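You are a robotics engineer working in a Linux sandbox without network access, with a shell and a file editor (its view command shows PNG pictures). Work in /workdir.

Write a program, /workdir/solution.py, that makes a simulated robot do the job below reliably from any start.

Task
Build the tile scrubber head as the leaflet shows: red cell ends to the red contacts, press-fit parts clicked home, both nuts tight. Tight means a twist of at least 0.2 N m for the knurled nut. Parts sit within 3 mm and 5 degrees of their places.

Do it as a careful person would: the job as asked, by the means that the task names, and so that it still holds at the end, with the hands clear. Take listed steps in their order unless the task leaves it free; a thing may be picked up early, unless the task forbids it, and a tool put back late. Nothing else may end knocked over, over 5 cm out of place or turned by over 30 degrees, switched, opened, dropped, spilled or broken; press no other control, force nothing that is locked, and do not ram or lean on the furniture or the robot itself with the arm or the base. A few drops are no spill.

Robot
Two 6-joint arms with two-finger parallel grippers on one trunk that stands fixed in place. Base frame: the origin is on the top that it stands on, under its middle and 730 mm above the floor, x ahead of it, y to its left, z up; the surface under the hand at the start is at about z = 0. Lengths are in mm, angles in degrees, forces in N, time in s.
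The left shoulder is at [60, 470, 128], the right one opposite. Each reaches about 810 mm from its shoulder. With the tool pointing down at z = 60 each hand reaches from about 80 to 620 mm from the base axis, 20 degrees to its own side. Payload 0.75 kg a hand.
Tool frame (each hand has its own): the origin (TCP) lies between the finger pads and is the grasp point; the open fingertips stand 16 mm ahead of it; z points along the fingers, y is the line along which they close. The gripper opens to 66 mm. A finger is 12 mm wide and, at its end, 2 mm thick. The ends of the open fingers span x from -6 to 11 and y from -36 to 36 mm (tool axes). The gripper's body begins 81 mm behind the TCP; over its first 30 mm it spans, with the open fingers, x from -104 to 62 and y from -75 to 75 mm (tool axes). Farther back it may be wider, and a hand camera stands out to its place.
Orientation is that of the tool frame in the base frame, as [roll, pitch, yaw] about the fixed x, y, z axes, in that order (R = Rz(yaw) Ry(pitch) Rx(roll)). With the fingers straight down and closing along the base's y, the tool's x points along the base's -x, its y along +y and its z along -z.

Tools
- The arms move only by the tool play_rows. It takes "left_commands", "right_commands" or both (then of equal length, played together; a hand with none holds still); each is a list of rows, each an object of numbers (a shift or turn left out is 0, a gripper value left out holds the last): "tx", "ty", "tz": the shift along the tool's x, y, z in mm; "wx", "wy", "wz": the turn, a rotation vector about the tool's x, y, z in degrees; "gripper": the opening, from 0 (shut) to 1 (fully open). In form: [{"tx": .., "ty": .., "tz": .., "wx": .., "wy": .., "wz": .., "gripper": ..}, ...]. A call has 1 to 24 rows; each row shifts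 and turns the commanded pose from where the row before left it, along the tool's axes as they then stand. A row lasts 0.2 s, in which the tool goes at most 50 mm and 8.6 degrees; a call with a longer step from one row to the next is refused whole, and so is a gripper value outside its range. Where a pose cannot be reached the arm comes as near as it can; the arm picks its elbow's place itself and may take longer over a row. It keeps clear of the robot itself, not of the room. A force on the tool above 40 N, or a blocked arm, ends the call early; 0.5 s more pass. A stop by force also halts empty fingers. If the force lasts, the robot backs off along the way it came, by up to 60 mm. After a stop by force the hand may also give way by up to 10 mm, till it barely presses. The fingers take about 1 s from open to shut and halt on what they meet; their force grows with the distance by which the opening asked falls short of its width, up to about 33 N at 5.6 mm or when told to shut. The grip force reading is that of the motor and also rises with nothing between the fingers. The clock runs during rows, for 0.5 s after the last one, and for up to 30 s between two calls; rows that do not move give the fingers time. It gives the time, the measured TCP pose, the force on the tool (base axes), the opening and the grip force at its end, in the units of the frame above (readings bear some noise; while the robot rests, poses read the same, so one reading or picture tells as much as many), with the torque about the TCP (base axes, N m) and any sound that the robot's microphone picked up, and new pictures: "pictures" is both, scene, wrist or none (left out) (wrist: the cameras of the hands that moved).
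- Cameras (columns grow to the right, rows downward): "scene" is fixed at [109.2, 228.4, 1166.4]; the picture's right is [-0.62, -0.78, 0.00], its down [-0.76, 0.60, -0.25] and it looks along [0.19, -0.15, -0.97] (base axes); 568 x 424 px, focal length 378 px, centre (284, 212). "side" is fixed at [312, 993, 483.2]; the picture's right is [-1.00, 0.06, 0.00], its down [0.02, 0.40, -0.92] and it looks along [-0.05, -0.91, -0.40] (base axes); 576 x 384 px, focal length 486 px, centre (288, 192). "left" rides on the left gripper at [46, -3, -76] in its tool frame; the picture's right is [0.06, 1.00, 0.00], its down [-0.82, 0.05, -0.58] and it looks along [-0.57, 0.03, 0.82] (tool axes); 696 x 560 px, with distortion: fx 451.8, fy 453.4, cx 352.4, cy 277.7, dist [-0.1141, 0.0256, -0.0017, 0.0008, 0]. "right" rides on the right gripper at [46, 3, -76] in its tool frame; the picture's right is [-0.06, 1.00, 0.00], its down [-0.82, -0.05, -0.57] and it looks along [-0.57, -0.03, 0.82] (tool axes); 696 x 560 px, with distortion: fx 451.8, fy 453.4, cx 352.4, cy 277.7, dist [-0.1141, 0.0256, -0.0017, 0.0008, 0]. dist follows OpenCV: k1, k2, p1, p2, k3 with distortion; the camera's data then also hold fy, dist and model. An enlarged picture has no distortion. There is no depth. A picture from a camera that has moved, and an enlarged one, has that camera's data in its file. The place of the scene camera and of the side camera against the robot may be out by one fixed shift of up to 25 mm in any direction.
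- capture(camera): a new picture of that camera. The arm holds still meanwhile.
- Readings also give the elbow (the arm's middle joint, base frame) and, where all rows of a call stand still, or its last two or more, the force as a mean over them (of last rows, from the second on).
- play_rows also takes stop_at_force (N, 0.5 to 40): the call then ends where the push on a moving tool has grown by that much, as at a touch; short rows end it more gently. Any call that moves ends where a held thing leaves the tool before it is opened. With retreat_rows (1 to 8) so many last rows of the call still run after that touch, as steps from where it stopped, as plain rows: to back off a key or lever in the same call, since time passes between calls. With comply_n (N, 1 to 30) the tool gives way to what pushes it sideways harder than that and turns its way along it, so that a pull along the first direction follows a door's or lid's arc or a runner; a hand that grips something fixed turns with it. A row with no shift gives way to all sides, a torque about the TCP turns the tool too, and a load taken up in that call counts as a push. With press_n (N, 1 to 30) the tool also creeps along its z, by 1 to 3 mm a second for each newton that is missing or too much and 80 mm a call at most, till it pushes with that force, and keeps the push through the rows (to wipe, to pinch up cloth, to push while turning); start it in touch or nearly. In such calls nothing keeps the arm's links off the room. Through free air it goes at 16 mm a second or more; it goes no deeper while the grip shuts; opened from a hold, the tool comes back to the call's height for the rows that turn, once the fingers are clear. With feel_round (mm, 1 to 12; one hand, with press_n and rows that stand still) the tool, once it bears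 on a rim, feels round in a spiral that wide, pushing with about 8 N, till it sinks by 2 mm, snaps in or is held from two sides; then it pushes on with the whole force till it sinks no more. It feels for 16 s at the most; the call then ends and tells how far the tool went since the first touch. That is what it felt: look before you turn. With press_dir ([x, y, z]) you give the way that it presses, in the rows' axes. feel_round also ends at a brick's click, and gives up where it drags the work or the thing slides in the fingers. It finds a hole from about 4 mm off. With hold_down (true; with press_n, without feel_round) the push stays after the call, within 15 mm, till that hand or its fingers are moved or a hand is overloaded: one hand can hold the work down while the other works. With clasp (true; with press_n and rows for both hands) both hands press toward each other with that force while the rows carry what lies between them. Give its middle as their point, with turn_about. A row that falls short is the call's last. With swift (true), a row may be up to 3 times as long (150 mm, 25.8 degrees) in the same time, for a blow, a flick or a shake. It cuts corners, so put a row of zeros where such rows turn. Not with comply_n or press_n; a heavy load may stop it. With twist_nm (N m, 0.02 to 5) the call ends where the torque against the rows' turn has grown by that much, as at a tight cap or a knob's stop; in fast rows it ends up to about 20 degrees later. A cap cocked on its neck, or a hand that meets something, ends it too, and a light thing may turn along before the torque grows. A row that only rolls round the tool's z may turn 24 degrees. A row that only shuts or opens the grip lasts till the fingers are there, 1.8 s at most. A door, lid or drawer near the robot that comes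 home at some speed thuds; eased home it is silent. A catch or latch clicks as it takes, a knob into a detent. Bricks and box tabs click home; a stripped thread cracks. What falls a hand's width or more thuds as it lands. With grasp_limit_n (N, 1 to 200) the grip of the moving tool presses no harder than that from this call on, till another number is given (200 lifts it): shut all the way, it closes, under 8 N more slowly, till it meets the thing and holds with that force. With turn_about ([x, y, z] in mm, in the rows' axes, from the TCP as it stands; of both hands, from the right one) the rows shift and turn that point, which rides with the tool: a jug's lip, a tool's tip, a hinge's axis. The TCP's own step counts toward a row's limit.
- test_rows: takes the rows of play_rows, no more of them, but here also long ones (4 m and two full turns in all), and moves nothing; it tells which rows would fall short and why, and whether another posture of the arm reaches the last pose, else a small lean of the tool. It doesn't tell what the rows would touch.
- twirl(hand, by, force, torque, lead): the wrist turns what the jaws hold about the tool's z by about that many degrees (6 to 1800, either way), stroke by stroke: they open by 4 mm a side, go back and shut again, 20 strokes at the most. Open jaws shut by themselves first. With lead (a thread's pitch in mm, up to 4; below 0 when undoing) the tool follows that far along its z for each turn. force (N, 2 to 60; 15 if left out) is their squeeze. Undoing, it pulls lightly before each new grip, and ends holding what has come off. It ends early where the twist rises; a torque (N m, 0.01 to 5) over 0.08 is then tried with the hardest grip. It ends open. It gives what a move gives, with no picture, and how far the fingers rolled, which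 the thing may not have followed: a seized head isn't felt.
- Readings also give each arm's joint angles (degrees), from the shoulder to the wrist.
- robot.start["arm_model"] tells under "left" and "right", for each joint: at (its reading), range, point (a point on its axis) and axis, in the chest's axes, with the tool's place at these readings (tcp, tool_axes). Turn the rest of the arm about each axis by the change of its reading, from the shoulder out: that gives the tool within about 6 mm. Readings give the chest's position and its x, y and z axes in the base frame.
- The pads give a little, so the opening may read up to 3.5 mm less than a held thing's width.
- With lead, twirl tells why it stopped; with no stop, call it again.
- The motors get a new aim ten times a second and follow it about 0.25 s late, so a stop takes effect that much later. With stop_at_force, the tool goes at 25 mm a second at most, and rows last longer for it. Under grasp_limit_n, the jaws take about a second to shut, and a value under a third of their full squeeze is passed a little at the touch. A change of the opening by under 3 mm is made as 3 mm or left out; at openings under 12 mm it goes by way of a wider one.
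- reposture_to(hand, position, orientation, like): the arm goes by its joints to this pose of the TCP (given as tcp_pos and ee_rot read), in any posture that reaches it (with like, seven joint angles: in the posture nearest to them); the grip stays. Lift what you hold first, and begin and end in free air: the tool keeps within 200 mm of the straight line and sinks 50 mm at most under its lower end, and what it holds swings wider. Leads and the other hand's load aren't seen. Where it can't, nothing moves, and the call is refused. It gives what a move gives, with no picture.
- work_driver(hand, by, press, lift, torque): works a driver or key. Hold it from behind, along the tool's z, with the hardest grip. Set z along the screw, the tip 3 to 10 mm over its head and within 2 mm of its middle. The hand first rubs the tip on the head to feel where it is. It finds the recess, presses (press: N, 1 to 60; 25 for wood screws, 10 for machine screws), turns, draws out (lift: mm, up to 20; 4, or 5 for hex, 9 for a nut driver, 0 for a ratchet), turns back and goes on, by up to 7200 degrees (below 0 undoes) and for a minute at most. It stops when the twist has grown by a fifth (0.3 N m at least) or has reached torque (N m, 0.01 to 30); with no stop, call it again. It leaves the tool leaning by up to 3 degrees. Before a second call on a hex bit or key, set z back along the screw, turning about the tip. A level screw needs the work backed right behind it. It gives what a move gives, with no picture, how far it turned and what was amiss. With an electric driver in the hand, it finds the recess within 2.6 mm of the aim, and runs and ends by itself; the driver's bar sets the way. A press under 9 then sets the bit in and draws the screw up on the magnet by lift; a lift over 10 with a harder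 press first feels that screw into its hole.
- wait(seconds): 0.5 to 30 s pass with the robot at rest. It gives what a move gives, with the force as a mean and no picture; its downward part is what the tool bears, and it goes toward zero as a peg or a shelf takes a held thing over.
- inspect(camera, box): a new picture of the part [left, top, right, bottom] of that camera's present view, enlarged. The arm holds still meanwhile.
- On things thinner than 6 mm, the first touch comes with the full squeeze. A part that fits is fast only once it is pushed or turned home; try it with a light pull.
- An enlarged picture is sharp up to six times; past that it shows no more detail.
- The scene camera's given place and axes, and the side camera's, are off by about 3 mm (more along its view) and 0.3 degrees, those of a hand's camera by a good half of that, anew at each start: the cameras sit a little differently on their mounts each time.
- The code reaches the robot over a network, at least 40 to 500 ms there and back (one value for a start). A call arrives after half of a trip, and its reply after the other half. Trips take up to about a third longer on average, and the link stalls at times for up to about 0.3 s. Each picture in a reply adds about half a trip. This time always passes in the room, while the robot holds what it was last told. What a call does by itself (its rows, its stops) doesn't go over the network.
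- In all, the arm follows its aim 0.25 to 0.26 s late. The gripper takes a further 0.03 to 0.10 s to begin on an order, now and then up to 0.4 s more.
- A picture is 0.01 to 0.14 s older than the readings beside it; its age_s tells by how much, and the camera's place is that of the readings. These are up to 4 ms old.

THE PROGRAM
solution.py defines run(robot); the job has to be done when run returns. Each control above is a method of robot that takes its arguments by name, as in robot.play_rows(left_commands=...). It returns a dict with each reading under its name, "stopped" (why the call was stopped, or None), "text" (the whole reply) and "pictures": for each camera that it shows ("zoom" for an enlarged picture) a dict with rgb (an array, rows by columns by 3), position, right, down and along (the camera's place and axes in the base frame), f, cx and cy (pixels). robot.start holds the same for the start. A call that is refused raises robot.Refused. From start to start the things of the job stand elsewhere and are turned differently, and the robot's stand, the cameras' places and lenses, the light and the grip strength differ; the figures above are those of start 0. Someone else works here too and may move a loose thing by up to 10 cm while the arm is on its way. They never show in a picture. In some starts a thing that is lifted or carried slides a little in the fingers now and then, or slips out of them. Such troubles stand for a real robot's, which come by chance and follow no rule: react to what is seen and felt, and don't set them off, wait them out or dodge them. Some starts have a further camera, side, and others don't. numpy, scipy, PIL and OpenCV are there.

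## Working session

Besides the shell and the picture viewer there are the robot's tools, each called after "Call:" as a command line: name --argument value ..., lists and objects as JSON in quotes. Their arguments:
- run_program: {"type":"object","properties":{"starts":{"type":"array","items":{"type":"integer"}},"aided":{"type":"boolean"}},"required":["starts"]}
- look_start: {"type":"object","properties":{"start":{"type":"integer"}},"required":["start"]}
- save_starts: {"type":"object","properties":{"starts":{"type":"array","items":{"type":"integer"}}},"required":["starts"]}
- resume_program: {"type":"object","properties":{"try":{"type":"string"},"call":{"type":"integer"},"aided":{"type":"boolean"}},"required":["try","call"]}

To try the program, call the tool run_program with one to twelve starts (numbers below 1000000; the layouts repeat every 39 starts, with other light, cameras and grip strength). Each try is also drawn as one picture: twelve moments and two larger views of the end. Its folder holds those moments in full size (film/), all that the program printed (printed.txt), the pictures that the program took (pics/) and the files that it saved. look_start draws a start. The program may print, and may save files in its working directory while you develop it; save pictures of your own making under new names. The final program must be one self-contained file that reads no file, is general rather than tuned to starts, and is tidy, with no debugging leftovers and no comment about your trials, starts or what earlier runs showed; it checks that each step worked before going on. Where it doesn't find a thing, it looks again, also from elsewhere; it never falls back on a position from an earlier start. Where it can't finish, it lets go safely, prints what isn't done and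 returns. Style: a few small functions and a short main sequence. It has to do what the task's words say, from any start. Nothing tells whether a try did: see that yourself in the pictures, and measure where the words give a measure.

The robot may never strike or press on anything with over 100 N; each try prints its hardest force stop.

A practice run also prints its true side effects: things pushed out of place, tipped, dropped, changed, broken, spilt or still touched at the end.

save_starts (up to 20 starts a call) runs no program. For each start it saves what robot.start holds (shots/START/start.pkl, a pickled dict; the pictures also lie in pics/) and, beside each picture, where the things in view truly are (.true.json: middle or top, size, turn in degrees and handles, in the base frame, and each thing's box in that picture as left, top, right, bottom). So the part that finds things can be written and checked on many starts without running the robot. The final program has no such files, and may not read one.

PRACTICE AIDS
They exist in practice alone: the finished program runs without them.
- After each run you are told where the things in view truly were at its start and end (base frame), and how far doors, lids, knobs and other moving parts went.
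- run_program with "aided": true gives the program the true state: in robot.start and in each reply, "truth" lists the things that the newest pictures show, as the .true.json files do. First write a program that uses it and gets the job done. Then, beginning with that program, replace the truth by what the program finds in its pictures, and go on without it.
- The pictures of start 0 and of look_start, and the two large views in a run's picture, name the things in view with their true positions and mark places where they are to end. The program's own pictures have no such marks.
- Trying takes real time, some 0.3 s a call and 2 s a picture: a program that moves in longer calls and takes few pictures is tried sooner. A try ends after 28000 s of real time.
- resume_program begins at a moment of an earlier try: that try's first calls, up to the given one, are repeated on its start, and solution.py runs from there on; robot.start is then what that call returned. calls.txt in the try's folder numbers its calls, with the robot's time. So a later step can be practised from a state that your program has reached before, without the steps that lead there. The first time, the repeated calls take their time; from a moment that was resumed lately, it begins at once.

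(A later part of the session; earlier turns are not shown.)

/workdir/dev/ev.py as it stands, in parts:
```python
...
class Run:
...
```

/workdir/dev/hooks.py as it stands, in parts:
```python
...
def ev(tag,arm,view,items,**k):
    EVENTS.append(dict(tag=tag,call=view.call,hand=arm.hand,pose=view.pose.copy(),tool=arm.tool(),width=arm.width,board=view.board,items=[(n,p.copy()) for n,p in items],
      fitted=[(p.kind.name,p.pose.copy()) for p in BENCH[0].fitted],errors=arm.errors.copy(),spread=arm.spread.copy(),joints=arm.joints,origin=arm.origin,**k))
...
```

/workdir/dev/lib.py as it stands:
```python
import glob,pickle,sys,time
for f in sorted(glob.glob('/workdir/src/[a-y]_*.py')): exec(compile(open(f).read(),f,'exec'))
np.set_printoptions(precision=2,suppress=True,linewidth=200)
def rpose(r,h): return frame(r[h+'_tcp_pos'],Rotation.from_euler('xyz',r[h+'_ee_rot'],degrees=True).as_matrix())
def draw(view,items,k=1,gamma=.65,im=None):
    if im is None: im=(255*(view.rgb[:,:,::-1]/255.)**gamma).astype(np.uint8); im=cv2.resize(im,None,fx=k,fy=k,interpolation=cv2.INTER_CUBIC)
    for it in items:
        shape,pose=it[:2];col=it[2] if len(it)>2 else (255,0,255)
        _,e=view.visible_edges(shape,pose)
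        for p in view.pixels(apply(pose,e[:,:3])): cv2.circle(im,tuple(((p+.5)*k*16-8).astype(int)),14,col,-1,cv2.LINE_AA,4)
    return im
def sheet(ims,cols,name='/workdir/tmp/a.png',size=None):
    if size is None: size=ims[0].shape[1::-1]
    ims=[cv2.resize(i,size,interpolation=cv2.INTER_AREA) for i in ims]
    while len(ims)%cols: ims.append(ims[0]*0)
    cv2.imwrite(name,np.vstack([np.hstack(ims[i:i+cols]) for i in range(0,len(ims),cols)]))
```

```bash
cd /workdir; cat src/e_find.py; sed -n 120,167p src/d_parts.py
```

```text
# ---------------------------------------------------------------- heights, and finding parts

class Terrain:
    """The height of everything over the table, on a grid of millimetres."""
    CORNER, CELLS = np.array([-520, -700]), np.array([880, 1400])

    def __init__(self, pieces, under=None):
        self.heights = np.full(self.CELLS, TABLE, np.float32) if under is None else under.heights.copy()
        for shape, pose in pieces:
            planes, starts = shape.planes
            for solid, faces in zip(shape.solids, np.split(planes, starts[1:])):
                normals = faces[:, :3] @ pose[:3, :3].T
                self.raise_to(apply(pose, solid), normals, faces[:, 3] - normals @ pose[:3, 3])

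    def raise_to(self, corners, normals, offsets):
        low, high = self.cells(corners.min(axis=0)), self.cells(corners.max(axis=0)) + 1
        x, y = np.ogrid[low[0]:high[0], low[1]:high[1]]
        top, bottom = np.full(high - low, np.inf), np.full(high - low, -np.inf)
        for (a, b, c), offset in zip(normals, offsets):
            z = -(a * (x + self.CORNER[0]) + b * (y + self.CORNER[1]) + offset) / (c if abs(c) > 1e-4 else 1e-4)
            top, bottom = (np.minimum(top, z), bottom) if c > -1e-4 else (top, np.maximum(bottom, z))
        patch = self.heights[low[0]:high[0], low[1]:high[1]]
        np.maximum(patch, top, out=patch, where=top >= bottom, casting="unsafe")

    def cells(self, points):
        return np.clip(points[..., :2] - self.CORNER + 0.5, 0, self.CELLS - 1).astype(np.int32)

    def grown(self, margin):
        wider = Terrain([], self)
        wider.heights = cv2.dilate(self.heights, cv2.getStructuringElement(cv2.MORPH_ELLIPSE, (2 * margin + 1,) * 2))
        return wider

    def clearance(self, points):
        """The least height over the terrain in each set of points."""
        cells = self.cells(points)
        return (points[..., 2] - self.heights[cells[..., 0], cells[..., 1]]).min(axis=-1)

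    def levels(self, point, radius):
        """The heights that are common round a point, the commonest first."""
        cells = self.cells(point + np.vstack([circle(radius * share, 0, (0, 0), 12) for share in (0.3, 0.7, 1.0)]))
        return [level for level, count in collections.Counter(self.heights[tuple(cells.T)].round()).most_common(3) if count > 1]


def grounded(view, kind, poses, terrain=None, level=0.0):
    """The poses, slid along the line of sight till the part touches the terrain, or else the level."""
    poses = poses.copy()
    corners = kind.corners @ poses[:, :3, :3].swapaxes(1, 2)
    sight = poses[:, :3, 3] + poses[:, :3, :3] @ kind.middle - view.pose[:3, 3]
    for _ in range(2):
        points = corners + poses[:, None, :3, 3]
        height = np.clip(terrain.clearance(points) if terrain else points[..., 2].min(axis=1) - level, -40, 40)
        poses[:, :3, 3] -= sight * (height / np.minimum(sight[:, 2], -0.3 * norm(sight)))[:, None]
    return poses


def support(kind, pose, terrain):
    """The height of the terrain under a part's core."""
    middle = apply(pose, kind.middle)
    return -float(terrain.clearance((middle + 0.7 * (apply(pose, kind.skin) - middle)) * (1, 1, 0)))


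def matched(kind, pose, like):
    """The same placing of a part, spun about its axis till it is most like another pose."""
    local = pose[:3, :3].T @ like[:3, :3]
    spin = math.degrees(math.atan2(local[1, 0] - local[0, 1], local[0, 0] + local[1, 1]))
    return pose @ frame(rotation=rz(180 * round(spin / 180) if kind.boxy else spin))


def posed(kind, middle, rotations):
    poses = np.tile(np.eye(4), (len(rotations), 1, 1))
    poses[:, :3, :3], poses[:, :3, 3] = rotations, middle - rotations @ kind.middle
    return poses


def cover(view, kind, like, poses, reach):
    """Shifts each pose by up to reach (mm) to where its outline best covers the part's colours; gives covers and poses."""
    middle = apply(poses[0], kind.middle)
    scale, inner = view.scale_at(middle), 24
    outer = inner + math.ceil(16 * reach / kind.radius)
    half = round(outer / 16 * kind.radius * scale)
    zoom, centre = outer / half, view.pixels(middle).round()
    crop = cv2.warpAffine(like, np.c_[np.eye(2), half - centre], (2 * half, 2 * half), flags=cv2.INTER_NEAREST)
    patch = cv2.resize(crop, (2 * outer, 2 * outer), interpolation=cv2.INTER_AREA)
    outlines = [(view.pixels(solid @ poses[:, :3, :3].swapaxes(1, 2) + poses[:, None, :3, 3]) - centre + 0.5) * zoom + inner - 0.5
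                for solid in kind.rough.solids]
    covers, poses = np.zeros(len(poses)), poses.copy()
    for index, pose in enumerate(poses):
        template = np.zeros((2 * inner, 2 * inner), np.float32)
        for outline in outlines:
            fill(template, outline[index], 1)
        _, best, _, place = cv2.minMaxLoc(cv2.matchTemplate(patch, template, cv2.TM_CCORR))
        covers[index] = best / (math.pi * 16 ** 2)
        pose[:3, 3] += view.pose[:3, :2] @ (np.array(place) + inner - outer) / zoom / scale
    return covers, poses


def polish(view, kind, pose, stiffness):
    """The fit of a part's full shape, teeth and all, from a pose that is nearly right."""
    if kind is CELL:
        pose = max(pose, kind.flipped(pose), key=lambda way: view.colour_at(apply(way, RED_END), "red"))
    reaches = np.maximum(view.scale_at(pose[:3, 3]) * np.array([1.2, 0.8, 0.6, 0.5, 0.4]), 2)
    starts = [pose @ frame(rotation=rz(90 * k / kind.teeth)) for k in range(4)] if kind.teeth else [pose]
    best = max((refine(view, kind.shape, start, start, stiffness, reaches[:2]) for start in starts), key=lambda fit: fit.evidence)
    return refine(view, kind.shape, best.pose, best.pose, stiffness, reaches[2:])


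def rated(view, kind, like, fits):
    """The fits, the best first; their merit joins what the edges and the colours tell."""
    covers, _ = cover(view, kind, like, np.array([fit.pose for fit in fits]), 1.0)
    for fit, share in zip(fits, covers):
        fit.merit = fit.evidence / (2 * math.pi * kind.radius) + share + fit.score
    return sorted(fits, key=lambda fit: -fit.merit)


def track(view, kind, like, poses, reach, stiffness, tries=3):
    """The best fit of a part within reach (mm) of one of these poses, led by its edges."""
    scale = view.scale_at(apply(poses[0], kind.middle))
    stride, count = 2 + (scale > 2) + (reach * scale > 45), math.ceil(tries / len(poses))
    places = [(score, shifted(pose, view.pose[:3, :2] @ shift / scale))
              for pose in poses for score, shift in best_shifts(view, kind.rough, pose, int(reach * scale), stride, count)]
    starts = [poses[0], *(pose for _, pose in sorted(places, key=lambda place: -place[0])[:tries])]
    reaches, unlike = np.maximum(min(kind.radius, 30) * scale * np.array([0.16, 0.11, 0.08]), 2.5), []
    for fit in rated(view, kind, like, [refine(view, kind.rough, pose, pose, stiffness, reaches) for pose in starts]):
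        if all(norm(gap(other, matched(kind, fit.pose, other)) / (2, 2, 4, 8, 8, 8)) > 1 for other in unlike):
            unlike.append(fit.pose)
    return rated(view, kind, like, [polish(view, kind, pose, stiffness) for pose in unlike[:5]])[0]


def search(view, kind, like, poses, reach, stiffness, tries):
    """The best fit of a part within reach (mm) of one of these poses, led first by its colours."""
    covers, poses = cover(view, kind, like, poses, reach)
    return track(view, kind, like, poses[np.argsort(-covers)[:8 * tries]], 2 + 0.12 * kind.radius, stiffness, tries)


def seeds(view, kind, like, scale):
    """Pixels where the part's colours gather in a sharp spot of its size, the clearest first."""
    step = max(1, int(kind.radius * scale / 6))
    own, sharp = (cv2.resize(layer, None, fx=1 / step, fy=1 / step, interpolation=cv2.INTER_AREA) for layer in (like.clip(0), view.sharp))
    sigma = 0.45 * kind.radius * scale / step
    spots = cv2.GaussianBlur(own, (0, 0), sigma) - cv2.GaussianBlur(own, (0, 0), 2.2 * sigma)
    y, x = np.nonzero((spots == cv2.dilate(spots, np.ones((5, 5)))) & (spots > 0.08))
    clearness = spots * np.minimum(cv2.GaussianBlur(sharp, (0, 0), 1.5 * sigma) * kind.radius * scale, 3)
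    return (np.c_[x, y][np.argsort(-clearness[y, x])] + 0.5) * step - 0.5


def recognise(view, kind, like, point, terrain, method=search):
    """The best fit of a loose part at a point: in one of its rests, unless it clearly leans."""
    def fit_of(rotations, tilt, tries, handicap, **ground):
        poses = grounded(view, kind, posed(kind, point, rotations), **ground)
        fit = method(view, kind, like, poses, 0.5 * kind.radius, firmness((6, 6, 3), (tilt, tilt, 10)), tries)
        lowest = apply(fit.pose, kind.corners)
        astray = lowest[:, 2].min() - ground["level"] if "level" in ground else terrain.clearance(lowest)
        fit.merit -= handicap + 0.05 * max(0, abs(astray) - 4 - 0.01 * view.pose[2, 3])
        fit.merit -= 0.35 * ("level" in ground and abs(support(kind, fit.pose, terrain) - ground["level"]) > 2)
        return fit

    levels = terrain.levels(point, kind.radius + 6)
    fits = [fit_of(kind.headings(rest, min(15, 600 / kind.radius)), 0.4, 4, 0.07 * (index > 0), level=level)
            for index, rest in enumerate(kind.rests) for level in levels]
    if kind.radius < 100:
        fits.append(fit_of(kind.attitudes, 10, 14, 0.12 if len(levels) > 1 else 0.35, terrain=terrain))
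    return max(fits, key=lambda fit: fit.merit)


def locate(view, kind, terrain, wanted, around, ignored, most=3):
    """Fits of a loose part at those spots of its colours, outside the ignored pixels, for which wanted(point) holds; the best first."""
    like, fits = np.where(ignored, np.float32(-1), view.likeness(kind.colours)), []
    spots = seeds(view, kind, like, view.scale_at(around))
    for point in filter(wanted, view.on_plane(spots, around[2]) if len(spots) else []):
        explained = any(fit.merit > 0.9 and norm(apply(fit.pose, kind.middle) - point) < 1.1 * kind.radius for fit in fits)
        if len(fits) < most and not explained:
            fits.append(recognise(view, kind, like, point, terrain))
    return sorted(fits, key=lambda fit: -fit.merit)


def resting(kind, pose, terrain):
    """The pose as it is if the part lies flat in one of its rests, or None if it leans."""
    up, middle = pose[2, :3], apply(pose, kind.middle)
    for rest in kind.rests:
        across = rest[2, :2] * np.sign(rest[2, :2] @ up[:2]) if kind.boxy else unit(up[:2]) * norm(rest[2, :2])
        own = np.r_[across, rest[2, 2]]
        if own @ up > math.cos(math.radians(1.5 + 60 / kind.radius)):
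            flat = posed(kind, middle, (turn(np.degrees(np.cross(pose[:3, :3] @ own, UP))) @ pose[:3, :3])[None])[0]
            drop = support(kind, flat, terrain) - apply(flat, kind.corners)[:, 2].min()
            return shifted(flat, drop * UP) if abs(drop) < 7 else None
CELL = Kind("cell", Shape(1.0).turned([(8.15, 0, 0.5), (9, 1, 0.5), (9, 52.9, 1), (9, 64.4, 0.5), (8.15, 65.4, 0.5)]),
            dict(blue=1, red=1), [Handle(18, 26.2, 39.2)], [LIES])
RED_END = np.array(box((-3, 0, 3), (-3, 0, 3), (56, 59, 62)))
IDLER = Kind("idler gear", gear_shapes(24, 17.1, 19.3, 0, 7.2, [(8.05, 7.2, 0.5), (8.05, 14.9, 1)], 3.28, 4.24), dict(white=1, grey=0.6, dark=0.3),
             [Handle(16, 7.2, 14.9), Handle(35, 0, 7.2, 0.8)], [STANDS, LIES, HEADS], teeth=24)
PINION = Kind("pinion", gear_shapes(12, 8.15, 9.95, 0, 8.3, [(6.45, 8.3, 0.5), (6.45, 16.1, 1)], 2.3, 3), dict(yellow=1),
              [Handle(16.6, 0, 8.3), Handle(12.9, 8.3, 16.1, 2)], [STANDS, LIES, HEADS], teeth=12)
DRIVE = Kind("drive gear", gear_shapes(32, 23.25, 25.33, 0, 7, [(6.17, 7, 0.5), (6.17, 48.1, 0.7), (4.3, 50.1, 0.7)]), dict(orange=1),
             [Handle(12.3, 7, 48)], [STANDS, (114, 0)], teeth=32)
PLATE = Kind("sole plate", plate_shape(), dict(grey=1), [Handle(6, 4, 23)], [STANDS], boxy=True)
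BUSHES = Shape().turned([(14, 0, 0), (14, 7, 0)], DRIVE_PINS[0]).turned([(14, 0, 0), (14, 7, 0)], DRIVE_PINS[1])
BUSHES.solid(box((-15, 15), (-5, 5), (0, 24)))
NUT = Kind("knurled nut", gear_shapes(20, 12.7, 13.45, 4.1, 14.1, [(7.6, 0, 1), (7.6, 4.1, 0.5)], 3.3, 4.4), dict(yellow=1),
           [Handle(25.8, 4.1, 14)], [STANDS, LIES, HEADS], teeth=20)
DISC = Kind("driving disc", Shape(2.5).turned([(54.3, 0, 0.5), (54.3, 5, 1), (19.6, 5, 0.7), (19.6, 16, 1)]).ring(6.75, 16.01),
            dict(dark=1), [Handle(39.5, 5, 16)], [STANDS])
RING = Kind("brush ring", ring_shape(), dict(white=1, yellow=1, grey=1, dark=0), [Handle(22, 8.5, 29, 0, frame((0, y, 0))) for y in (-42.9, 42.9)], [STANDS])
LOCK = Kind("brush lock", Shape(1.5).turned([(26, 0, 1), (26, 1.8, 1), (10.5, 1.8, 0.5), (10.5, 14.2, 0.5), (9.25, 16, 0.5)]),
            dict(red=1), [Handle(21, 1.8, 14.2)], [STANDS, HEADS])


class Seat:
    """A part's pose in the assembly, its way in from the mouth, the play there, how high it may seem when home, and whether it clicks."""

    def __init__(self, kind, pose, depth, play=1.2, slack=3, clicks=False):
        self.kind, self.pose, self.depth, self.play, self.slack, self.clicks = kind, pose, depth, play, slack, clicks
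        self.part, self.tries = None, 0


def seats_of(kind, places, z, mouth, rotation=np.eye(3), **fit):
    return [Seat(kind, frame((*place, z), rotation), mouth - z, **fit) for place in places]


def leaflet_steps(red_sides):
    """All seats in the leaflet's order; red_sides tells for each cell holder on which side (y) its red contact is."""
    cells = [Seat(CELL, frame((x, y - 32.7 * end, DECK + 11.6), rx(-90 * end)), 14.2, clicks=True) for (x, y), end in zip(CRADLES, red_sides)]
    return [*seats_of(FUSE, [FUSE_SOCKET], DECK, DECK + 9.25, rz(90), clicks=True),
            *seats_of(MODULE, [MODULE_SOCKET], DECK, DECK + 9.25, rz(90), clicks=True),
            *seats_of(MOTOR, [WELL], DECK - 20, DECK),
            *cells,
            *seats_of(IDLER, IDLER_PINS, BOSS, BOSS + 13),
            *seats_of(PINION, [WELL], BOSS, DECK + 25, play=0.8, clicks=True),
            *seats_of(DRIVE, DRIVE_PINS, BOSS, BOSS + 13),
            *seats_of(PLATE, [(0, 0)], SOLE, SHAFT_TOP, play=1.8, slack=6),
            *seats_of(NUT, STUDS, SOLE + 4.2 + THREAD, RIM + 17.3),
            *seats_of(DISC, DRIVE_PINS, SOLE + 6.6, SHAFT_TOP),
            *seats_of(RING, DRIVE_PINS, SOLE + 11.6, SOLE + 22.6, play=0.9),
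            *seats_of(LOCK, DRIVE_PINS, SOLE + 22.6, SHAFT_TOP, clicks=True)]
```

```bash
cd /workdir; cat > tmp/j.py <<'E'
import sys
__name__='x'
exec(open('/workdir/dev/ev.py').read())
R=Run(sys.argv[1]);hand=sys.argv[2]
for c in range(int(sys.argv[3]),int(sys.argv[4])+1):
    name,kw,rep=R.calls[c-1][:3]
    rows=kw.get(hand+'_commands') or []
    q=np.array(rep[hand+'_joint angles']) if hand+'_joint angles' in rep else None
    print(c,name,len(rows),'t',rep['time'],'q',q,'pos',rep[hand+'_tcp_pos'],'F',rep[hand+'_contact_force'],'w',rep[hand+'_gripper_width'],(rep['stopped'] or '')[:30], '|', [l for l in rep['text'].split('\n') if 'reach' in l or 'short' in l or 'slow' in l][:2])
E
python3 tmp/j.py 014:14 left 448 462 | cut -c1-330;  python3 tmp/j.py 014:14 left 486 493 | cut -c1-330; python3 tmp/j.py 014:16 left 332 336 | cut -c1-330;python3 tmp/j.py 014:16 right 303 311 | cut -c1-330
```

```text
448 play_rows 6 t 1206.9 q [ 52.1  49.7   0.   37.1  -5.6  81.7 149.9] pos [447.9, 3.5, 98.8] F [-17.3, 22.9, -4.0] w 35.5  | []
449 play_rows 6 t 1208.8 q [ 52.   49.4   0.   36.7  -5.4  82.5 150.1] pos [446.9, 4.4, 103.7] F [-5.8, 5.6, 1.4] w 35.5  | []
450 play_rows 15 t 1213.7 q [  51.9   50.     0.    37.    -5.3   81.4 -149. ] pos [449.6, 3.0, 96.4] F [10.9, -14.2, 2.5] w 24.6  | []
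451 play_rows 15 t 1217.5 q [ 51.7  49.8   0.   37.   -5.3  82.4 150.1] pos [449.0, 6.7, 97.9] F [-7.6, 12.0, -2.4] w 35.5  | []
452 play_rows 14 t 1223.3 q [  51.9   50.3    0.    36.2   -5.3   82.1 -149.5] pos [449.6, 3.1, 97.6] F [-3.4, 4.6, 0.5] w 24.8  | []
453 play_rows 15 t 1227.2 q [ 51.8  49.6   0.   37.3  -5.3  82.5 149.9] pos [447.4, 7.2, 97.9] F [-14.8, 20.3, -5.3] w 35.8  | []
454 play_rows 14 t 1233.6 q [  51.8   49.8    0.    37.1   -5.2   81.4 -149. ] pos [449.3, 3.3, 98.2] F [1.2, -2.6, -1.0] w 25.0  | []
455 play_rows 15 t 1237.5 q [ 51.7  49.8   0.   37.2  -5.3  82.2 149.8] pos [448.9, 6.9, 96.3] F [-3.4, 6.9, -1.6] w 35.8  | []
456 play_rows 14 t 1243.8 q [  51.9   49.9    0.    36.9   -5.3   81.5 -149.5] pos [449.6, 3.2, 97.8] F [15.5, -20.9, 6.2] w 25.0  | []
457 play_rows 15 t 1247.6 q [ 51.8  49.8   0.   37.1  -5.3  82.4 150. ] pos [448.5, 6.6, 96.9] F [0.1, 0.6, 1.4] w 36.2  | []
458 play_rows 14 t 1253.6 q [  51.8   50.1    0.    36.5   -5.3   81.9 -149.1] pos [449.6, 3.3, 98.0] F [0.7, -0.9, -2.0] w 25.1  | []
459 play_rows 15 t 1257.5 q [ 51.7  50.    0.   36.8  -5.4  82.7 150. ] pos [448.6, 7.4, 96.3] F [11.7, -13.6, 8.0] w 36.2  | []
460 play_rows 5 t 1259.5 q [52.6 49.8  0.  36.8 -4.3 82.4 63.8] pos [439.2, -1.8, 98.1] F [8.1, -16.9, 7.0] w 35.5  | []
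461 play_rows 22 t 1264.0 q [ 51.4  49.3   0.   37.5  -5.3  83.8 -29.6] pos [447.8, 13.8, 99.1] F [-3.5, 4.6, 0.8] w 17.4 stopped in row 18 (left hand): | []
462 play_rows 13 t 1267.5 q [ 51.4  43.8   0.   36.8  -5.2  83.6 -29.4] pos [448.5, 11.4, 161.2] F [18.0, -24.4, 5.8] w 25.1  | []
486 play_rows 6 t 1303.6 q [ 52.   47.7   0.   41.5  -5.   78.2 149.8] pos [446.3, 3.3, 96.6] F [-1.5, 1.4, 3.5] w 36.3  | []
487 play_rows 5 t 1305.3 q [52.2 47.6  0.  41.1 -5.  78.5 64.1] pos [444.7, 1.5, 99.1] F [-4.9, 2.3, 3.3] w 36.0  | []
488 play_rows 22 t 1311.3 q [ 51.5  48.    0.   40.6  -5.3  78.7 -62.2] pos [451.3, 6.3, 98.0] F [-3.3, 6.6, 0.1] w 25.0  | []
489 play_rows 8 t 1313.8 q [51.5 47.9  0.  40.5 -5.3 78.8 62.5] pos [451.8, 6.4, 99.0] F [-14.5, 19.8, -5.0] w 36.0  | []
490 play_rows 22 t 1321.9 q [ 51.8  48.1   0.   40.5  -5.   78.6 -62.1] pos [448.6, 3.3, 97.7] F [13.8, -18.2, 12.0] w 25.1  | []
491 play_rows 8 t 1324.4 q [51.  47.7  0.  41.  -6.  78.1 62.5] pos [458.3, 10.5, 99.5] F [9.3, -3.7, 5.1] w 36.0  | []
492 play_rows 22 t 1332.3 q [ 51.9  48.    0.   40.6  -4.8  78.3 -62.2] pos [447.5, 1.4, 97.9] F [-9.3, 9.8, -0.5] w 25.3  | []
493 play_rows 8 t 1334.8 q [51.4 47.8  0.  40.9 -5.5 78.6 62.4] pos [453.0, 8.0, 98.6] F [15.6, -15.6, 12.4] w 36.5  | []
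332 play_rows 6 t 895.7 q [ 49.8  49.2   0.   38.   -1.7  82.2 149.7] pos [453.2, 13.8, 97.0] F [-13.9, 15.4, -2.4] w 36.0  | []
333 play_rows 6 t 897.5 q [ 49.9  48.5   0.   39.1  -1.8  81.8 150.2] pos [451.3, 14.8, 98.6] F [-16.5, 20.2, -3.7] w 36.0  | []
334 play_rows 5 t 899.1 q [50.4 48.6  0.  38.9 -1.  81.7 64. ] pos [446.0, 8.7, 98.6] F [-0.2, -4.7, 5.3] w 36.0  | []
335 play_rows 22 t 904.4 q [ 51.   48.8   0.   38.7  -0.8  83.4 -61.7] pos [437.3, 8.4, 97.2] F [-18.7, 12.5, 5.9] w 0.0  | []
336 play_rows 8 t 905.3 q [ 51.2  48.7   0.   38.8  -0.6  84.1 -61.6] pos [433.6, 8.8, 96.8] F [-1.5, 0.6, 1.9] w 0.7 stopped in row 1 (left hand):  | []
303 play_rows 15 t 820.9 q [  50.8   49.5    0.    36.4   -0.7   80.7 -149.7] pos [448.5, 3.3, 104.6] F [-19.7, -23.3, -7.6] w 36.0  | []
304 play_rows 15 t 826.8 q [ 51.   49.7   0.   36.5  -0.6  80.3 149.8] pos [448.3, 4.8, 102.4] F [-9.6, -12.4, 0.6] w 25.1  | []
305 play_rows 15 t 830.7 q [  50.9   49.7    0.    36.8   -0.9   80.1 -149.4] pos [449.0, 3.5, 100.8] F [-8.6, -10.3, -3.3] w 36.0  | []
306 play_rows 14 t 836.4 q [ 51.   49.7   0.   37.   -0.7  79.8 149.6] pos [448.0, 5.0, 99.5] F [-7.8, -10.0, 0.1] w 25.1  | []
307 play_rows 15 t 840.3 q [  50.8   49.7    0.    36.9   -0.8   80.  -149.4] pos [449.2, 3.4, 100.0] F [12.1, 16.4, 6.1] w 36.0  | []
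308 play_rows 14 t 846.5 q [ 50.9  49.7   0.   36.8  -0.5  80.2 149.4] pos [447.9, 4.6, 100.5] F [-13.6, -15.4, -0.7] w 25.1  | []
309 play_rows 15 t 850.4 q [  50.8   49.7    0.    36.5   -0.8   80.4 -149.4] pos [449.4, 3.1, 101.8] F [-13.8, -17.7, -5.9] w 36.0  | []
310 play_rows 5 t 853.4 q [ 50.8  49.7   0.   36.3  -0.8  80.6 -63.6] pos [449.4, 3.2, 103.0] F [-15.9, -18.9, -6.3] w 36.0  | []
311 play_rows 23 t 859.0 q [51.9 49.6  0.  36.5  0.3 82.3 58.6] pos [433.0, 8.1, 101.4] F [-13.9, -16.7, -5.6] w 0.0 stopped in row 23 (right hand) | []
```

```bash
cd /workdir; for s in 11 12 19 10 17 8; do echo == $s; grep -E "roll |PART 1[123]|STOPPED.*(torque|left the)|SEEN" runs/014_start$s/trace.txt | awk '/PART 11/{p=1} /PART 13/{p=0} p' | sed -E 's/ +/ /g; s/\[ /[/g' | awk '/SEEN/{printf " h%s", $8; next} /roll -/{printf " | back %s %s %s",$11,$12,$13; next} {printf "\n%s", substr($0,1,110)}' | grep -v "roll 87" | tail -n 24; done
```

```text
== 11
 332 901.9 roll 126 [6. 0. 0.] J6 -62.5 tip [-54.7 1.2 66. ] w24.0 M [0.23, 0.32, 0.07] F [-1.9, 6.6, 0.1] 33. | back -0.2 65.5] w36.0 h-7.3
 334 910.1 roll 126 [6. 0. 0.] J6 -62.9 tip [-54.3 1.9 65.3] w24.2 M [0.38, 0.25, 0.11] F [3.8, -3.3, 1.3] 32. | back -0.2 64.3] w36.2 h-7.4
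 336 920.5 roll 126 [6. 0. 0.] J6 -62.8 tip [-54.4 2.2 64.1] w24.5 M [0.35, 0.12, 0.11] F [4.0, -5.4, 1.1] 33. | back -0.4 64.4] w36.5 h-7.5
 338 928.6 roll 126 [6. 0. 0.] J6 -62.8 tip [-54.6 2. 64.2] w24.0 M [0.34, 0.12, 0.13] F [1.4, 0.4, 0.5] 33.5 | back 0.3 64.4] w36.0 h-8.
 340 936.1 STOPPED stopped in row 11 (left hand): the torque grew by the amount asked; the commanded pose is 
 340 936.1 roll 126 [6. 0. 0.] J6 11.4 tip [-56.3 0.5 63.8] w24.0 M [0.24, 0.3, -0.19] F [7.6, -11.0, 6.2] 33. h-8.3 h-8.
 349 963.1 STOPPED stopped in row 8 (left hand): the torque grew by the amount asked; the commanded pose is n
 349 963.1 roll 42 [2 0] J6 9.3 tip [-53.6 -2.6 67.4] w24.0 M [0.31, 0.33, -0.11] F [7.5, -15.2, 8.7] 33.0
 350 966.2 PART 12 knurled nut cpu 179 h-2.3 h-1.8
 401 1106.8 roll 300 [24. 0. 1.5] J6 -150.0 tip [57.6 -0.8 72.6] w25.0 M [0.12, 0.2, 0.02] F [1.3, -0.5, 2.3]  | back -0.7 69.8] w36.0 h-2.5
 403 1116.2 roll 300 [24. 0. 0.] J6 -149.5 tip [56.9 -0.4 69.4] w25.0 M [-0.29, -0.26, 0.0] F [-9.2, 13.6, -0. | back -1.8 73.4] w36.0 h-3.5
 405 1124.9 roll 300 [24. 0. 1.2] J6 -149.6 tip [57.4 -0.8 69.2] w25.0 M [0.27, 0.07, 0.03] F [11.6, -12.4, 3. | back -0.6 70.1] w35.8 h-3.9
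 407 1134.1 roll 300 [24. 0. 0.] J6 -149.5 tip [57.1 -0.9 68.9] w25.0 M [-0.28, -0.21, 0.01] F [-16.2, 21.7, - | back -0.9 70.8] w36.0 h-5.
 409 1142.9 roll 300 [24. 0. 0.] J6 -150.2 tip [57.4 -0.7 67. ] w25.0 M [0.03, -0.11, 0.04] F [7.5, -9.1, 1.5] | back -0.3 66. ] h-5.8
 412 1154.9 roll 126 [6. 0. 0.] J6 -62.3 tip [58.7 1.9 68.4] w24.7 M [0.33, 0.84, 0.12] F [7.2, -4.2, 3.0] 32. | back -1.3 69.9] w35.8 h-6.3
 414 1164.2 roll 126 [6. 0. 0.] J6 -62.5 tip [57.9 1.3 68.5] w24.7 M [-0.04, 0.12, 0.1] F [-8.5, 12.2, -0.3] 3 | back 2.3 67.9] w35.8 h-6.4
 416 1174.1 roll 126 [6. 0. 0.] J6 -62.9 tip [56.3 -0.6 68.5] w25.0 M [-0.39, -0.25, 0.06] F [-15.1, 20.2, -4. | back -0.9 68.5] w36.0 h-5.9
 418 1183.2 roll 126 [6. 0. 0.] J6 -62.1 tip [57.1 1.3 67.7] w24.7 M [0.34, 0.7, 0.09] F [12.0, -11.5, 4.7] 33 | back 0.2 69.2] w35.8 h-7.4
 420 1192.5 roll 126 [6. 0. 0.] J6 -62.5 tip [56.7 0.5 69.5] w24.7 M [0.31, 0.68, 0.07] F [7.0, -7.0, 3.8] 33. | back -0.3 68.1] w35.8 h-6.8
 422 1202.2 roll 126 [6. 0. 0.] J6 -62.6 tip [57.4 1.1 67.2] w24.7 M [-0.01, 0.41, 0.06] F [-3.6, 6.7, 0.2] 33 | back 1.6 68. ] h-7.
 424 1210.3 STOPPED stopped in row 18 (left hand): the torque grew by the amount asked; the commanded pose is 
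 424 1210.3 roll 126 [6. 0. 0.] J6 -33.0 tip [56.2 1.2 67.7] w24.5 M [0.27, 0.45, -0.27] F [5.1, -5.5, 0.7] 32 h-7.6 h-8.1
 436 1243.0 STOPPED stopped in row 17 (left hand): the torque grew by the amount asked; the commanded pose is 
 436 1243.0 roll 42 [2 0] J6 -7.2 tip [58.2 -2.8 69.6] w24.0 M [0.2, 0.21, -0.22] F [5.4, -5.7, 2.6] 33.2
== 12
 346 983.5 roll 126 [6. 0. 0.] J6 62.7 tip [-55. -0.6 67.7] w24.0 M [-0.09, 0.29, 0.05] F [9.1, 11.5, 7.1] 32. | back -0.2 68.3] w36.2 h-6.9
 348 991.7 roll 126 [6. 0. 0.] J6 62.6 tip [-55.1 -0.8 67.9] w24.3 M [0.08, 0.17, 0.03] F [7.4, 8.8, 4.7] 32.9 | back -0.2 67.5] w36.2 h-7.2
 350 1000.1 roll 126 [6. 0. 0.] J6 62.8 tip [-55.2 -0.9 67.3] w24.6 M [-0.07, 0.17, 0.08] F [9.1, 9.5, 5.4] 32 | back 0.2 68.2] w35.4 h-7.7
 352 1008.3 roll 126 [6. 0. 0.] J6 62.8 tip [-55.3 -1. 68.3] w24.6 M [0.25, 0.15, 0.06] F [2.6, 1.6, 2.6] 32.8 | back -0. 68.4] w35.6 h-7.9
 354 1016.5 roll 126 [6. 0. 0.] J6 62.5 tip [-55.2 -0.6 69. ] w24.3 M [-0.03, 0.27, 0.08] F [7.9, 9.8, 5.5] 33 | back -0.3 68. ] h-8.2
 356 1024.5 STOPPED stopped in row 12 (right hand): the torque grew by the amount asked; the commanded pose is
 356 1024.5 roll 126 [6. 0. 0.] J6 -6.0 tip [-55.9 -0.4 67.7] w24.0 M [0.1, -0.26, -0.21] F [-0.2, 1.4, 1.1] 3 h-8.2 h-8.1
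 366 1052.1 STOPPED stopped in row 11 (right hand): the torque grew by the amount asked; the commanded pose is
 366 1052.1 roll 42 [2 0] J6 -4.3 tip [-54.2 2.7 70.8] w24.0 M [-0.26, -0.21, -0.11] F [-0.7, 2.0, 0.7] 33.1
 367 1055.0 PART 12 knurled nut cpu 160 h-1.7 h-2.
 386 1112.3 roll 300 [24. 0. 1.5] J6 149.5 tip [56.5 0.4 71.4] w24.6 M [-0.24, 0.27, 0.05] F [15.1, 14.3, 12.3 | back -0.5 66.9] w36.5 h-2.1
 388 1121.5 roll 300 [24. 0. 0.] J6 149.1 tip [56.1 -0.2 66.2] w24.6 M [0.13, -0.14, 0.05] F [1.9, 2.1, 0.2] 9 | back 0.1 70.3] w36.5 h-3.1
 390 1131.3 roll 300 [24. 0. 0.] J6 150.1 tip [56.1 -0.5 69.1] w24.6 M [0.06, 0.08, 0.04] F [1.7, 0.3, 1.2] 9. | back 0.6 68.6] w36.5 h-3.7
 392 1140.2 roll 300 [24. 0. 0.] J6 149.6 tip [56.4 0.1 72.6] w24.6 M [-0.37, 0.22, 0.07] F [14.6, 15.8, 12.0] | back 0.1 69.5] w36.5 h-4.6
 394 1150.0 roll 300 [24. 0. 0.] J6 149.3 tip [56. -0.6 68.4] w24.6 M [-0.26, 0.23, 0.12] F [6.6, 6.8, 4.4] 9. | back 0.6 71.6] w36.5 h-5.6
 397 1161.4 roll 126 [6. 0. 0.] J6 62.3 tip [55.1 0.1 64.4] w24.0 M [-0.22, -0.14, 0.05] F [-2.8, -2.6, 0.1] 3 | back 0.1 69.8] w35.9 h-6.9
 399 1169.8 roll 126 [6. 0. 0.] J6 62.5 tip [56.3 -0. 67.9] w24.3 M [-0.54, 0.22, 0.1] F [16.3, 15.0, 10.1] 32 | back -0.1 67. ] h-7.3
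 401 1178.0 roll 126 [6. 0. 0.] J6 62.3 tip [56.3 -0.4 67.1] w24.6 M [-0.07, 0.1, 0.06] F [-5.2, -6.4, 0.9] 33 | back -0.3 72.3] w35.6 h-7.5
 403 1187.4 roll 126 [6. 0. 1.5] J6 62.7 tip [56.3 0.1 71.4] w24.6 M [-0.24, 0.22, 0.07] F [8.6, 8.2, 11.3] 32 | back -0.7 66.7] w35.6 h-8.
 405 1195.8 roll 126 [6. 0. 0.] J6 62.3 tip [55.6 -0.1 67.6] w24.0 M [-0.65, 0.28, 0.04] F [15.8, 16.6, 11.7]  | back 0.1 68.8] w35.9 h-8.2
 407 1202.3 STOPPED stopped in row 10 (right hand): the torque grew by the amount asked; the commanded pose is
 407 1202.3 roll 126 [6. 0. 0.] J6 -13.6 tip [56.4 -0.1 68.1] w24.0 M [-0.28, 0.23, -0.27] F [17.4, 19.0, 10.5 h-7.9 h-7.8
 416 1227.7 STOPPED stopped in row 7 (right hand): the torque grew by the amount asked; the commanded pose is 
 416 1227.7 roll 42 [2 0] J6 -12.0 tip [58.3 2.9 71.7] w24.0 M [-0.44, 0.22, -0.05] F [16.4, 18.7, 10.7] 32.9
== 19
 273 829.3 STOPPED stopped in row 10 (right hand): the torque grew by the amount asked; the commanded pose is
 273 829.3 roll 126 [6. 0. 0.] J6 -14.6 tip [-56.3 -1.3 64.4] w24.3 M [0.15, -0.01, -0.03] F [-2.9, -3.1, -0.2 h-7.2 h-7.3
 285 864.4 roll 42 [2 0] J6 20.8 tip [-54.2 1.5 69.3] w24.0 M [-0.12, 0.42, 0.05] F [5.7, 6.2, 6.2] 32.9 h-7.7
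 292 887.3 roll 126 [6. 0. 0.] J6 62.7 tip [-57.8 -0.4 68.4] w24.0 M [-0.19, 0.17, 0.05] F [-1.5, 0.1, 1.7] 33 | back -2.1 65.7] w35.8 h-7.7
 294 896.1 roll 126 [6. 0. 0.] J6 62.6 tip [-56.6 -0.5 65.5] w24.0 M [0.52, -0.18, 0.08] F [-9.6, -17.3, -2.6] | back -2.4 64.2] w35.8 h-7.9
 296 905.0 STOPPED stopped in row 15 (right hand): the torque grew by the amount asked; the commanded pose is
 296 905.0 roll 126 [6. 0. 0.] J6 13.7 tip [-57.4 -2. 64.2] w24.0 M [0.22, -0.08, -0.27] F [-2.5, -4.3, -0.2]  h-8.8 h-8.3
 305 931.3 STOPPED stopped in row 5 (right hand): the torque grew by the amount asked; the commanded pose is 
 305 931.3 roll 42 [2 0] J6 -17.0 tip [-55.1 2.6 70.7] w24.0 M [0.32, -0.03, -0.04] F [-4.6, -8.9, -3.1] 32.5
 306 934.4 PART 12 knurled nut cpu 118 h-1.5 h-1.7
 338 1037.3 roll 300 [24. 0. 0.] J6 -149.9 tip [56.7 -1.2 70.2] w25.0 M [-0.31, -0.23, 0.06] F [-9.6, 10.5, 0. | back 0.8 68.7] w35.8 h-2.7
 340 1048.2 roll 300 [24. 0. 0.] J6 -149.8 tip [57.1 -0.5 68.2] w25.0 M [-0.05, -0.06, 0.08] F [-1.9, 2.1, -0. | back 1.1 68.3] w35.8 h-3.3
 342 1058.4 roll 300 [24. 0. 0.] J6 -149.4 tip [57.2 -0.2 67.8] w25.0 M [-0.08, 0.06, 0.03] F [0.0, 1.3, -0.5] | back 0.8 67.3] w35.8 h-4.1
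 344 1069.8 roll 300 [24. 0. 0.] J6 -149.7 tip [57.2 -0. 68. ] w25.0 M [-0.15, -0.02, 0.06] F [-8.2, 7.6, -0.2 | back 1.1 67.7] w35.8 h-5.
 346 1080.3 roll 300 [24. 0. 0.] J6 -149.8 tip [58.4 -0.5 67.4] w25.0 M [-0.19, -0.06, 0.04] F [4.3, -3.9, 1.2 | back 0.6 67.9] w35.8 h-5.9
 349 1093.2 roll 126 [6. 0. 0.] J6 -62.5 tip [59.1 1.6 68. ] w25.0 M [0.12, 0.43, 0.09] F [-2.7, 6.5, -0.6] 33 | back 0.7 69.2] w35.8 h-6.1
 351 1104.5 roll 126 [6. 0. 0.] J6 -62.4 tip [58. -0.3 68. ] w25.0 M [0.12, 0.48, 0.09] F [5.6, -5.8, 2.3] 33. | back -0.4 68.8] w36.2 h-5.9
 353 1115.7 roll 126 [6. 0. 0.] J6 -62.4 tip [57.6 0.3 68. ] w25.0 M [-0.04, 0.39, 0.09] F [-2.8, 3.5, 0.5] 32 | back 0.3 69.1] w35.8 h-6.3
 355 1126.1 roll 126 [6. 0. 0.] J6 -62.6 tip [57.4 0.4 68.6] w25.0 M [-0.26, 0.1, 0.08] F [-16.3, 19.5, -1.1]  | back 2.8 68.9] w35.8 h-5.5
 357 1137.2 roll 126 [6. 0. 0.] J6 -62.6 tip [56.2 -1. 67.9] w25.0 M [-0.25, 0.1, 0.07] F [-16.0, 18.4, -1.8]  | back 4.1 68.8] w36.2 h-5.4
 359 1147.0 STOPPED stopped in row 18 (left hand): the torque grew by the amount asked; the commanded pose is 
 359 1147.0 roll 126 [6. 0. 0.] J6 -30.9 tip [56.5 -0.6 68.6] w24.6 M [-0.03, 0.01, -0.32] F [1.0, -0.3, 1.1]  h-7.1 h-7.5
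 367 1173.7 STOPPED stopped in row 15 (left hand): the torque grew by the amount asked; the commanded pose is 
 367 1173.7 roll 42 [2 0] J6 -4.2 tip [58.2 -2.6 69.6] w24.0 M [-0.27, -0.34, -0.07] F [-13.5, 16.5, -8.0] 32.
== 10

 335 927.6 PART 11 knurled nut cpu 169 h-1.7
 359 967.5 PART 11 knurled nut cpu 177 h-1. h-2.1
 365 999.9 roll 300 [24. 0. 0.8] J6 149.4 tip [-56.2 -0.2 72.7] w25.1 M [0.18, -0.24, 0.08] F [-7.7, -11.4, 0. | back -0. 71.9] w36.1 h-2.4
 367 1009.4 roll 300 [24. 0. 0.] J6 149.1 tip [-56.1 -0.6 69.9] w24.9 M [0.14, -0.22, 0.06] F [-0.8, 0.8, 3.8] | back -0. 69.5] w35.9 h-3.2
 369 1019.2 roll 300 [24. 0. 0.] J6 150.0 tip [-55.6 -0.5 68.3] w24.4 M [-0.31, 0.09, 0.01] F [3.8, 4.6, 5.5]  | back -0.1 67.9] w35.5 h-4.
 371 1028.6 roll 300 [24. 0. 0.] J6 149.3 tip [-56. -2.2 67.5] w24.4 M [-0.37, 0.09, 0.03] F [1.1, 1.4, 3.2] 1 | back -0.7 67.5] w35.5 h-5.1
 373 1037.8 roll 300 [24. 0. 0.] J6 149.6 tip [-56. -1.1 66.5] w24.4 M [-0.15, 0.16, -0.01] F [0.5, -2.6, -0.3 | back -0.8 66.4] w36.4 h-6.
 376 1049.8 roll 126 [6. 0. 0.] J6 62.4 tip [-55. -1. 66.2] w24.0 M [0.23, -0.1, 0.11] F [3.0, 2.9, 2.0] 32.6 | back -1.1 66.2] w36.0 h-6.8
 378 1058.6 roll 126 [6. 0. 0.] J6 62.5 tip [-55.7 -0.9 66. ] w24.1 M [0.48, -0.28, 0.1] F [-4.2, -7.2, 1.0] 3 | back -1.2 65.7] w36.1 h-7.2
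 380 1067.3 roll 126 [6. 0. 0.] J6 62.8 tip [-55.9 -0.9 65.6] w24.6 M [0.34, 0.08, 0.03] F [-1.1, -3.6, 0.8] 3 | back -0.5 64.9] w35.5 h-7.4
 382 1075.8 roll 126 [6. 0. 0.] J6 62.6 tip [-55.3 -1. 64.2] w24.6 M [0.23, -0.19, 0.1] F [1.9, 1.9, 0.2] 33.1 | back -0.6 64.5] w35.5 h-7.6
 384 1084.6 roll 126 [6. 0. 0.] J6 62.6 tip [-55.5 -1. 64.5] w24.1 M [0.36, -0.27, 0.11] F [0.3, -0.2, -0.4] 3 | back -0.8 64.5] w36.1 h-8.
 386 1091.7 STOPPED stopped in row 14 (right hand): the torque grew by the amount asked; the commanded pose is
 386 1091.7 roll 126 [6. 0. 0.] J6 9.2 tip [-55.9 -1.1 64.7] w24.0 M [-0.23, 0.01, -0.27] F [3.1, 6.6, 2.6] 33 h-7.5
 404 1110.4 PART 11 knurled nut cpu 187 h2.1
== 17
 412 1192.2 roll 300 [24. 0. 1.1] J6 -149.6 tip [-58.1 1.8 71.8] w24.5 M [0.19, 0.21, 0.05] F [2.1, -5.3, 5.5] | back 2.2 72. ] h-2.6
 414 1202.5 roll 300 [24. 0. 0.] J6 -149.2 tip [-57.2 1.2 70.3] w24.5 M [0.1, 0.2, 0.06] F [8.1, -15.8, 11.5]  | back 1.9 70.1] w35.5 h-3.3
 416 1212.8 roll 300 [24. 0. 0.] J6 -149.2 tip [-57.2 1.4 69.2] w24.5 M [-0.41, -0.07, 0.03] F [-6.9, 10.8, 0. | back 2.4 67.9] w35.5 h-4.
 418 1223.6 roll 300 [24. 0. 0.] J6 -149.4 tip [-57.4 1.4 67.5] w24.5 M [-0.45, -0.13, 0.05] F [-10.9, 14.0, - | back 2.1 66.6] w35.5 h-4.6
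 420 1234.2 roll 300 [24. 0. 0.] J6 -149.1 tip [-56.9 1.2 65.9] w24.5 M [0.1, 0.16, 0.05] F [10.8, -20.3, 7.0] | back 2.2 66.9] w35.5 h-5.6
 423 1246.9 roll 126 [6. 0. 0.] J6 -62.8 tip [-56. 0.1 66.5] w23.9 M [-0.52, -0.19, 0.08] F [-10.0, 15.9, -3.9 | back 2.2 65. ] h-6.8
 425 1257.0 roll 126 [6. 0. 0.] J6 -62.3 tip [-55.3 1.5 64.9] w24.0 M [-0.27, -0.3, 0.11] F [-10.9, 15.8, -10. | back 2.4 65.1] w36.0 h-7.1
 427 1268.9 roll 126 [6. 0. 0.] J6 -62.4 tip [-55.3 1.4 64.8] w24.0 M [-0.39, -0.08, 0.14] F [-8.6, 12.6, -2.0 | back 2.2 65.2] w36.0 h-7.6
 429 1279.0 roll 126 [6. 0. 0.] J6 -62.5 tip [-55.8 0.7 64.8] w24.4 M [-0.34, -0.11, 0.07] F [-4.2, 4.6, -0.3] | back 2.7 65. ] h-8.6
 431 1288.6 roll 126 [6. 0. 0.] J6 -62.7 tip [-55.5 1.1 64.8] w24.6 M [0.03, 0.0, 0.07] F [-0.9, 1.6, 0.0] 33. | back 2.6 64.7] w35.6 h-8.7
 433 1297.8 STOPPED stopped in row 12 (left hand): the torque grew by the amount asked; the commanded pose is 
 433 1297.8 roll 126 [6. 0. 0.] J6 5.2 tip [-56. 1. 64.7] w24.4 M [0.29, 0.23, -0.21] F [8.4, -13.2, 6.8] 33.2 h-8.9 h-8.6
 442 1328.7 STOPPED stopped in row 8 (left hand): the torque grew by the amount asked; the commanded pose is n
 442 1328.7 roll 42 [2 0] J6 10.2 tip [-53.5 -2.7 71. ] w24.1 M [0.34, 0.29, -0.06] F [6.6, -12.6, 7.7] 33.1
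 443 1332.0 PART 12 knurled nut cpu 198 h-2.5 h-1.2
 485 1469.9 roll 300 [24. 0. 1.2] J6 -149.3 tip [56.9 0.4 72. ] w25.0 M [-0.31, -0.18, 0.03] F [-11.6, 13.8, - | back 0.5 67.2] w35.9 h-0.6
 487 1482.2 roll 300 [24. 0. 0.] J6 -150.3 tip [57. 0.1 65.9] w24.5 M [-0.16, -0.2, 0.09] F [3.5, -4.0, 0.2] 9 | back 2.2 68. ] h-2.4
 489 1492.4 roll 300 [24. 0. 0.] J6 -149.4 tip [56.9 0.2 68.5] w24.9 M [-0.15, -0.16, 0.01] F [-7.0, 8.2, -0.2 | back 1.3 67.7] w35.8 h-2.6
 491 1503.5 roll 300 [24. 0. 0.] J6 -149.5 tip [57. 0.3 65.8] w24.8 M [0.3, 0.08, 0.05] F [19.8, -22.4, 9.1] 1 | back 1. 70. ] h-2.8
 493 1514.2 roll 300 [24. 0. 0.] J6 -149.6 tip [56.8 0.3 67.5] w24.9 M [0.29, 0.01, 0.02] F [10.4, -11.7, 7.5] | back 2. 69.8] w35.9 h-5.
 495 1524.7 roll 300 [24. 0. 0.] J6 -149.4 tip [56.5 0.5 66.6] w24.9 M [-0.32, -0.17, 0.04] F [-14.1, 16.4, -4 | back 1.1 66.4] w35.8 h-7.
 498 1537.9 roll 126 [6. 0. 0.] J6 -62.6 tip [60.1 5.6 67. ] w23.3 M [0.47, 0.63, 0.09] F [18.2, -16.1, 10.5]  | back 0.7 68.3] w36.3 h-7.5
 500 1548.9 roll 126 [6. 0. 0.] J6 -62.1 tip [56.8 1.6 67.6] w25.0 M [0.35, 0.75, 0.13] F [9.1, -7.9, 4.4] 33. | back 5.3 68.1] w36.0 h-6.7
 515 1566.3 PART 12 knurled nut cpu 218 h2.4
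== 8

 238 697.7 PART 11 knurled nut cpu 138 h-2.3 h-2.7
 255 765.4 roll 300 [24. 0. 1.] J6 149.9 tip [-56.2 0.7 70.9] w25.2 M [-0.31, 0.11, 0.09] F [5.6, 8.6, 6.4] 9. | back -0.4 68.5] w36.0 h-3.3
 257 774.8 roll 300 [24. 0. 0.] J6 149.3 tip [-56.3 -1. 68. ] w24.4 M [-0.25, 0.23, 0.01] F [10.1, 13.5, 6.7]  | back -1.2 68.2] w36.4 h-4.
 259 784.0 roll 300 [24. 0. 0.] J6 149.3 tip [-56. -2.1 66.7] w24.4 M [0.29, -0.2, 0.0] F [-3.5, -6.5, -0.8] 9 | back -0.8 68.2] w35.6 h-4.8
 261 793.3 roll 300 [24. 0. 0.] J6 149.1 tip [-56.3 -1. 67.1] w24.4 M [0.3, -0.24, 0.02] F [-3.8, -7.1, 0.3] 9 | back -0.3 66.1] w36.4 h-5.8
 264 805.8 roll 126 [6. 0. 0.] J6 62.5 tip [-55.6 -0.8 66.1] w24.0 M [0.06, 0.17, 0.04] F [8.2, 10.6, 3.1] 32. | back -1.1 66.7] w36.0 h-4. | back 0.1 65.7] w36.0
 267 815.8 roll 300 [24. 0. 0.] J6 149.3 tip [-55.9 -0.8 65.4] w24.4 M [-0.04, 0.19, 0.01] F [-2.2, -6.8, -0.4 | back -0.9 65.7] w36.4 h-6.7
 270 828.0 roll 126 [6. 0. 0.] J6 62.6 tip [-55.3 -0.7 65.1] w24.0 M [0.25, 0.04, 0.08] F [3.1, 2.6, -0.4] 33. | back -1.4 65.3] w36.0 h-5. | back -0.1 67.7] w36.0
 273 839.1 roll 300 [24. 0. 0.] J6 149.2 tip [-56. -0.8 65.8] w24.4 M [0.32, -0.12, 0.02] F [-6.1, -11.7, -0.2 | back -0.5 64.7] w36.4 h-6.7
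 276 852.9 roll 126 [6. 0. 0.] J6 61.6 tip [-53.6 -0.9 64.3] w24.0 M [0.41, -0.26, 0.24] F [-2.6, -9.2, -0.1]  | back -1.1 64.6] w36.0 h-5.3
 291 865.3 PART 11 knurled nut cpu 155 h2.5
```

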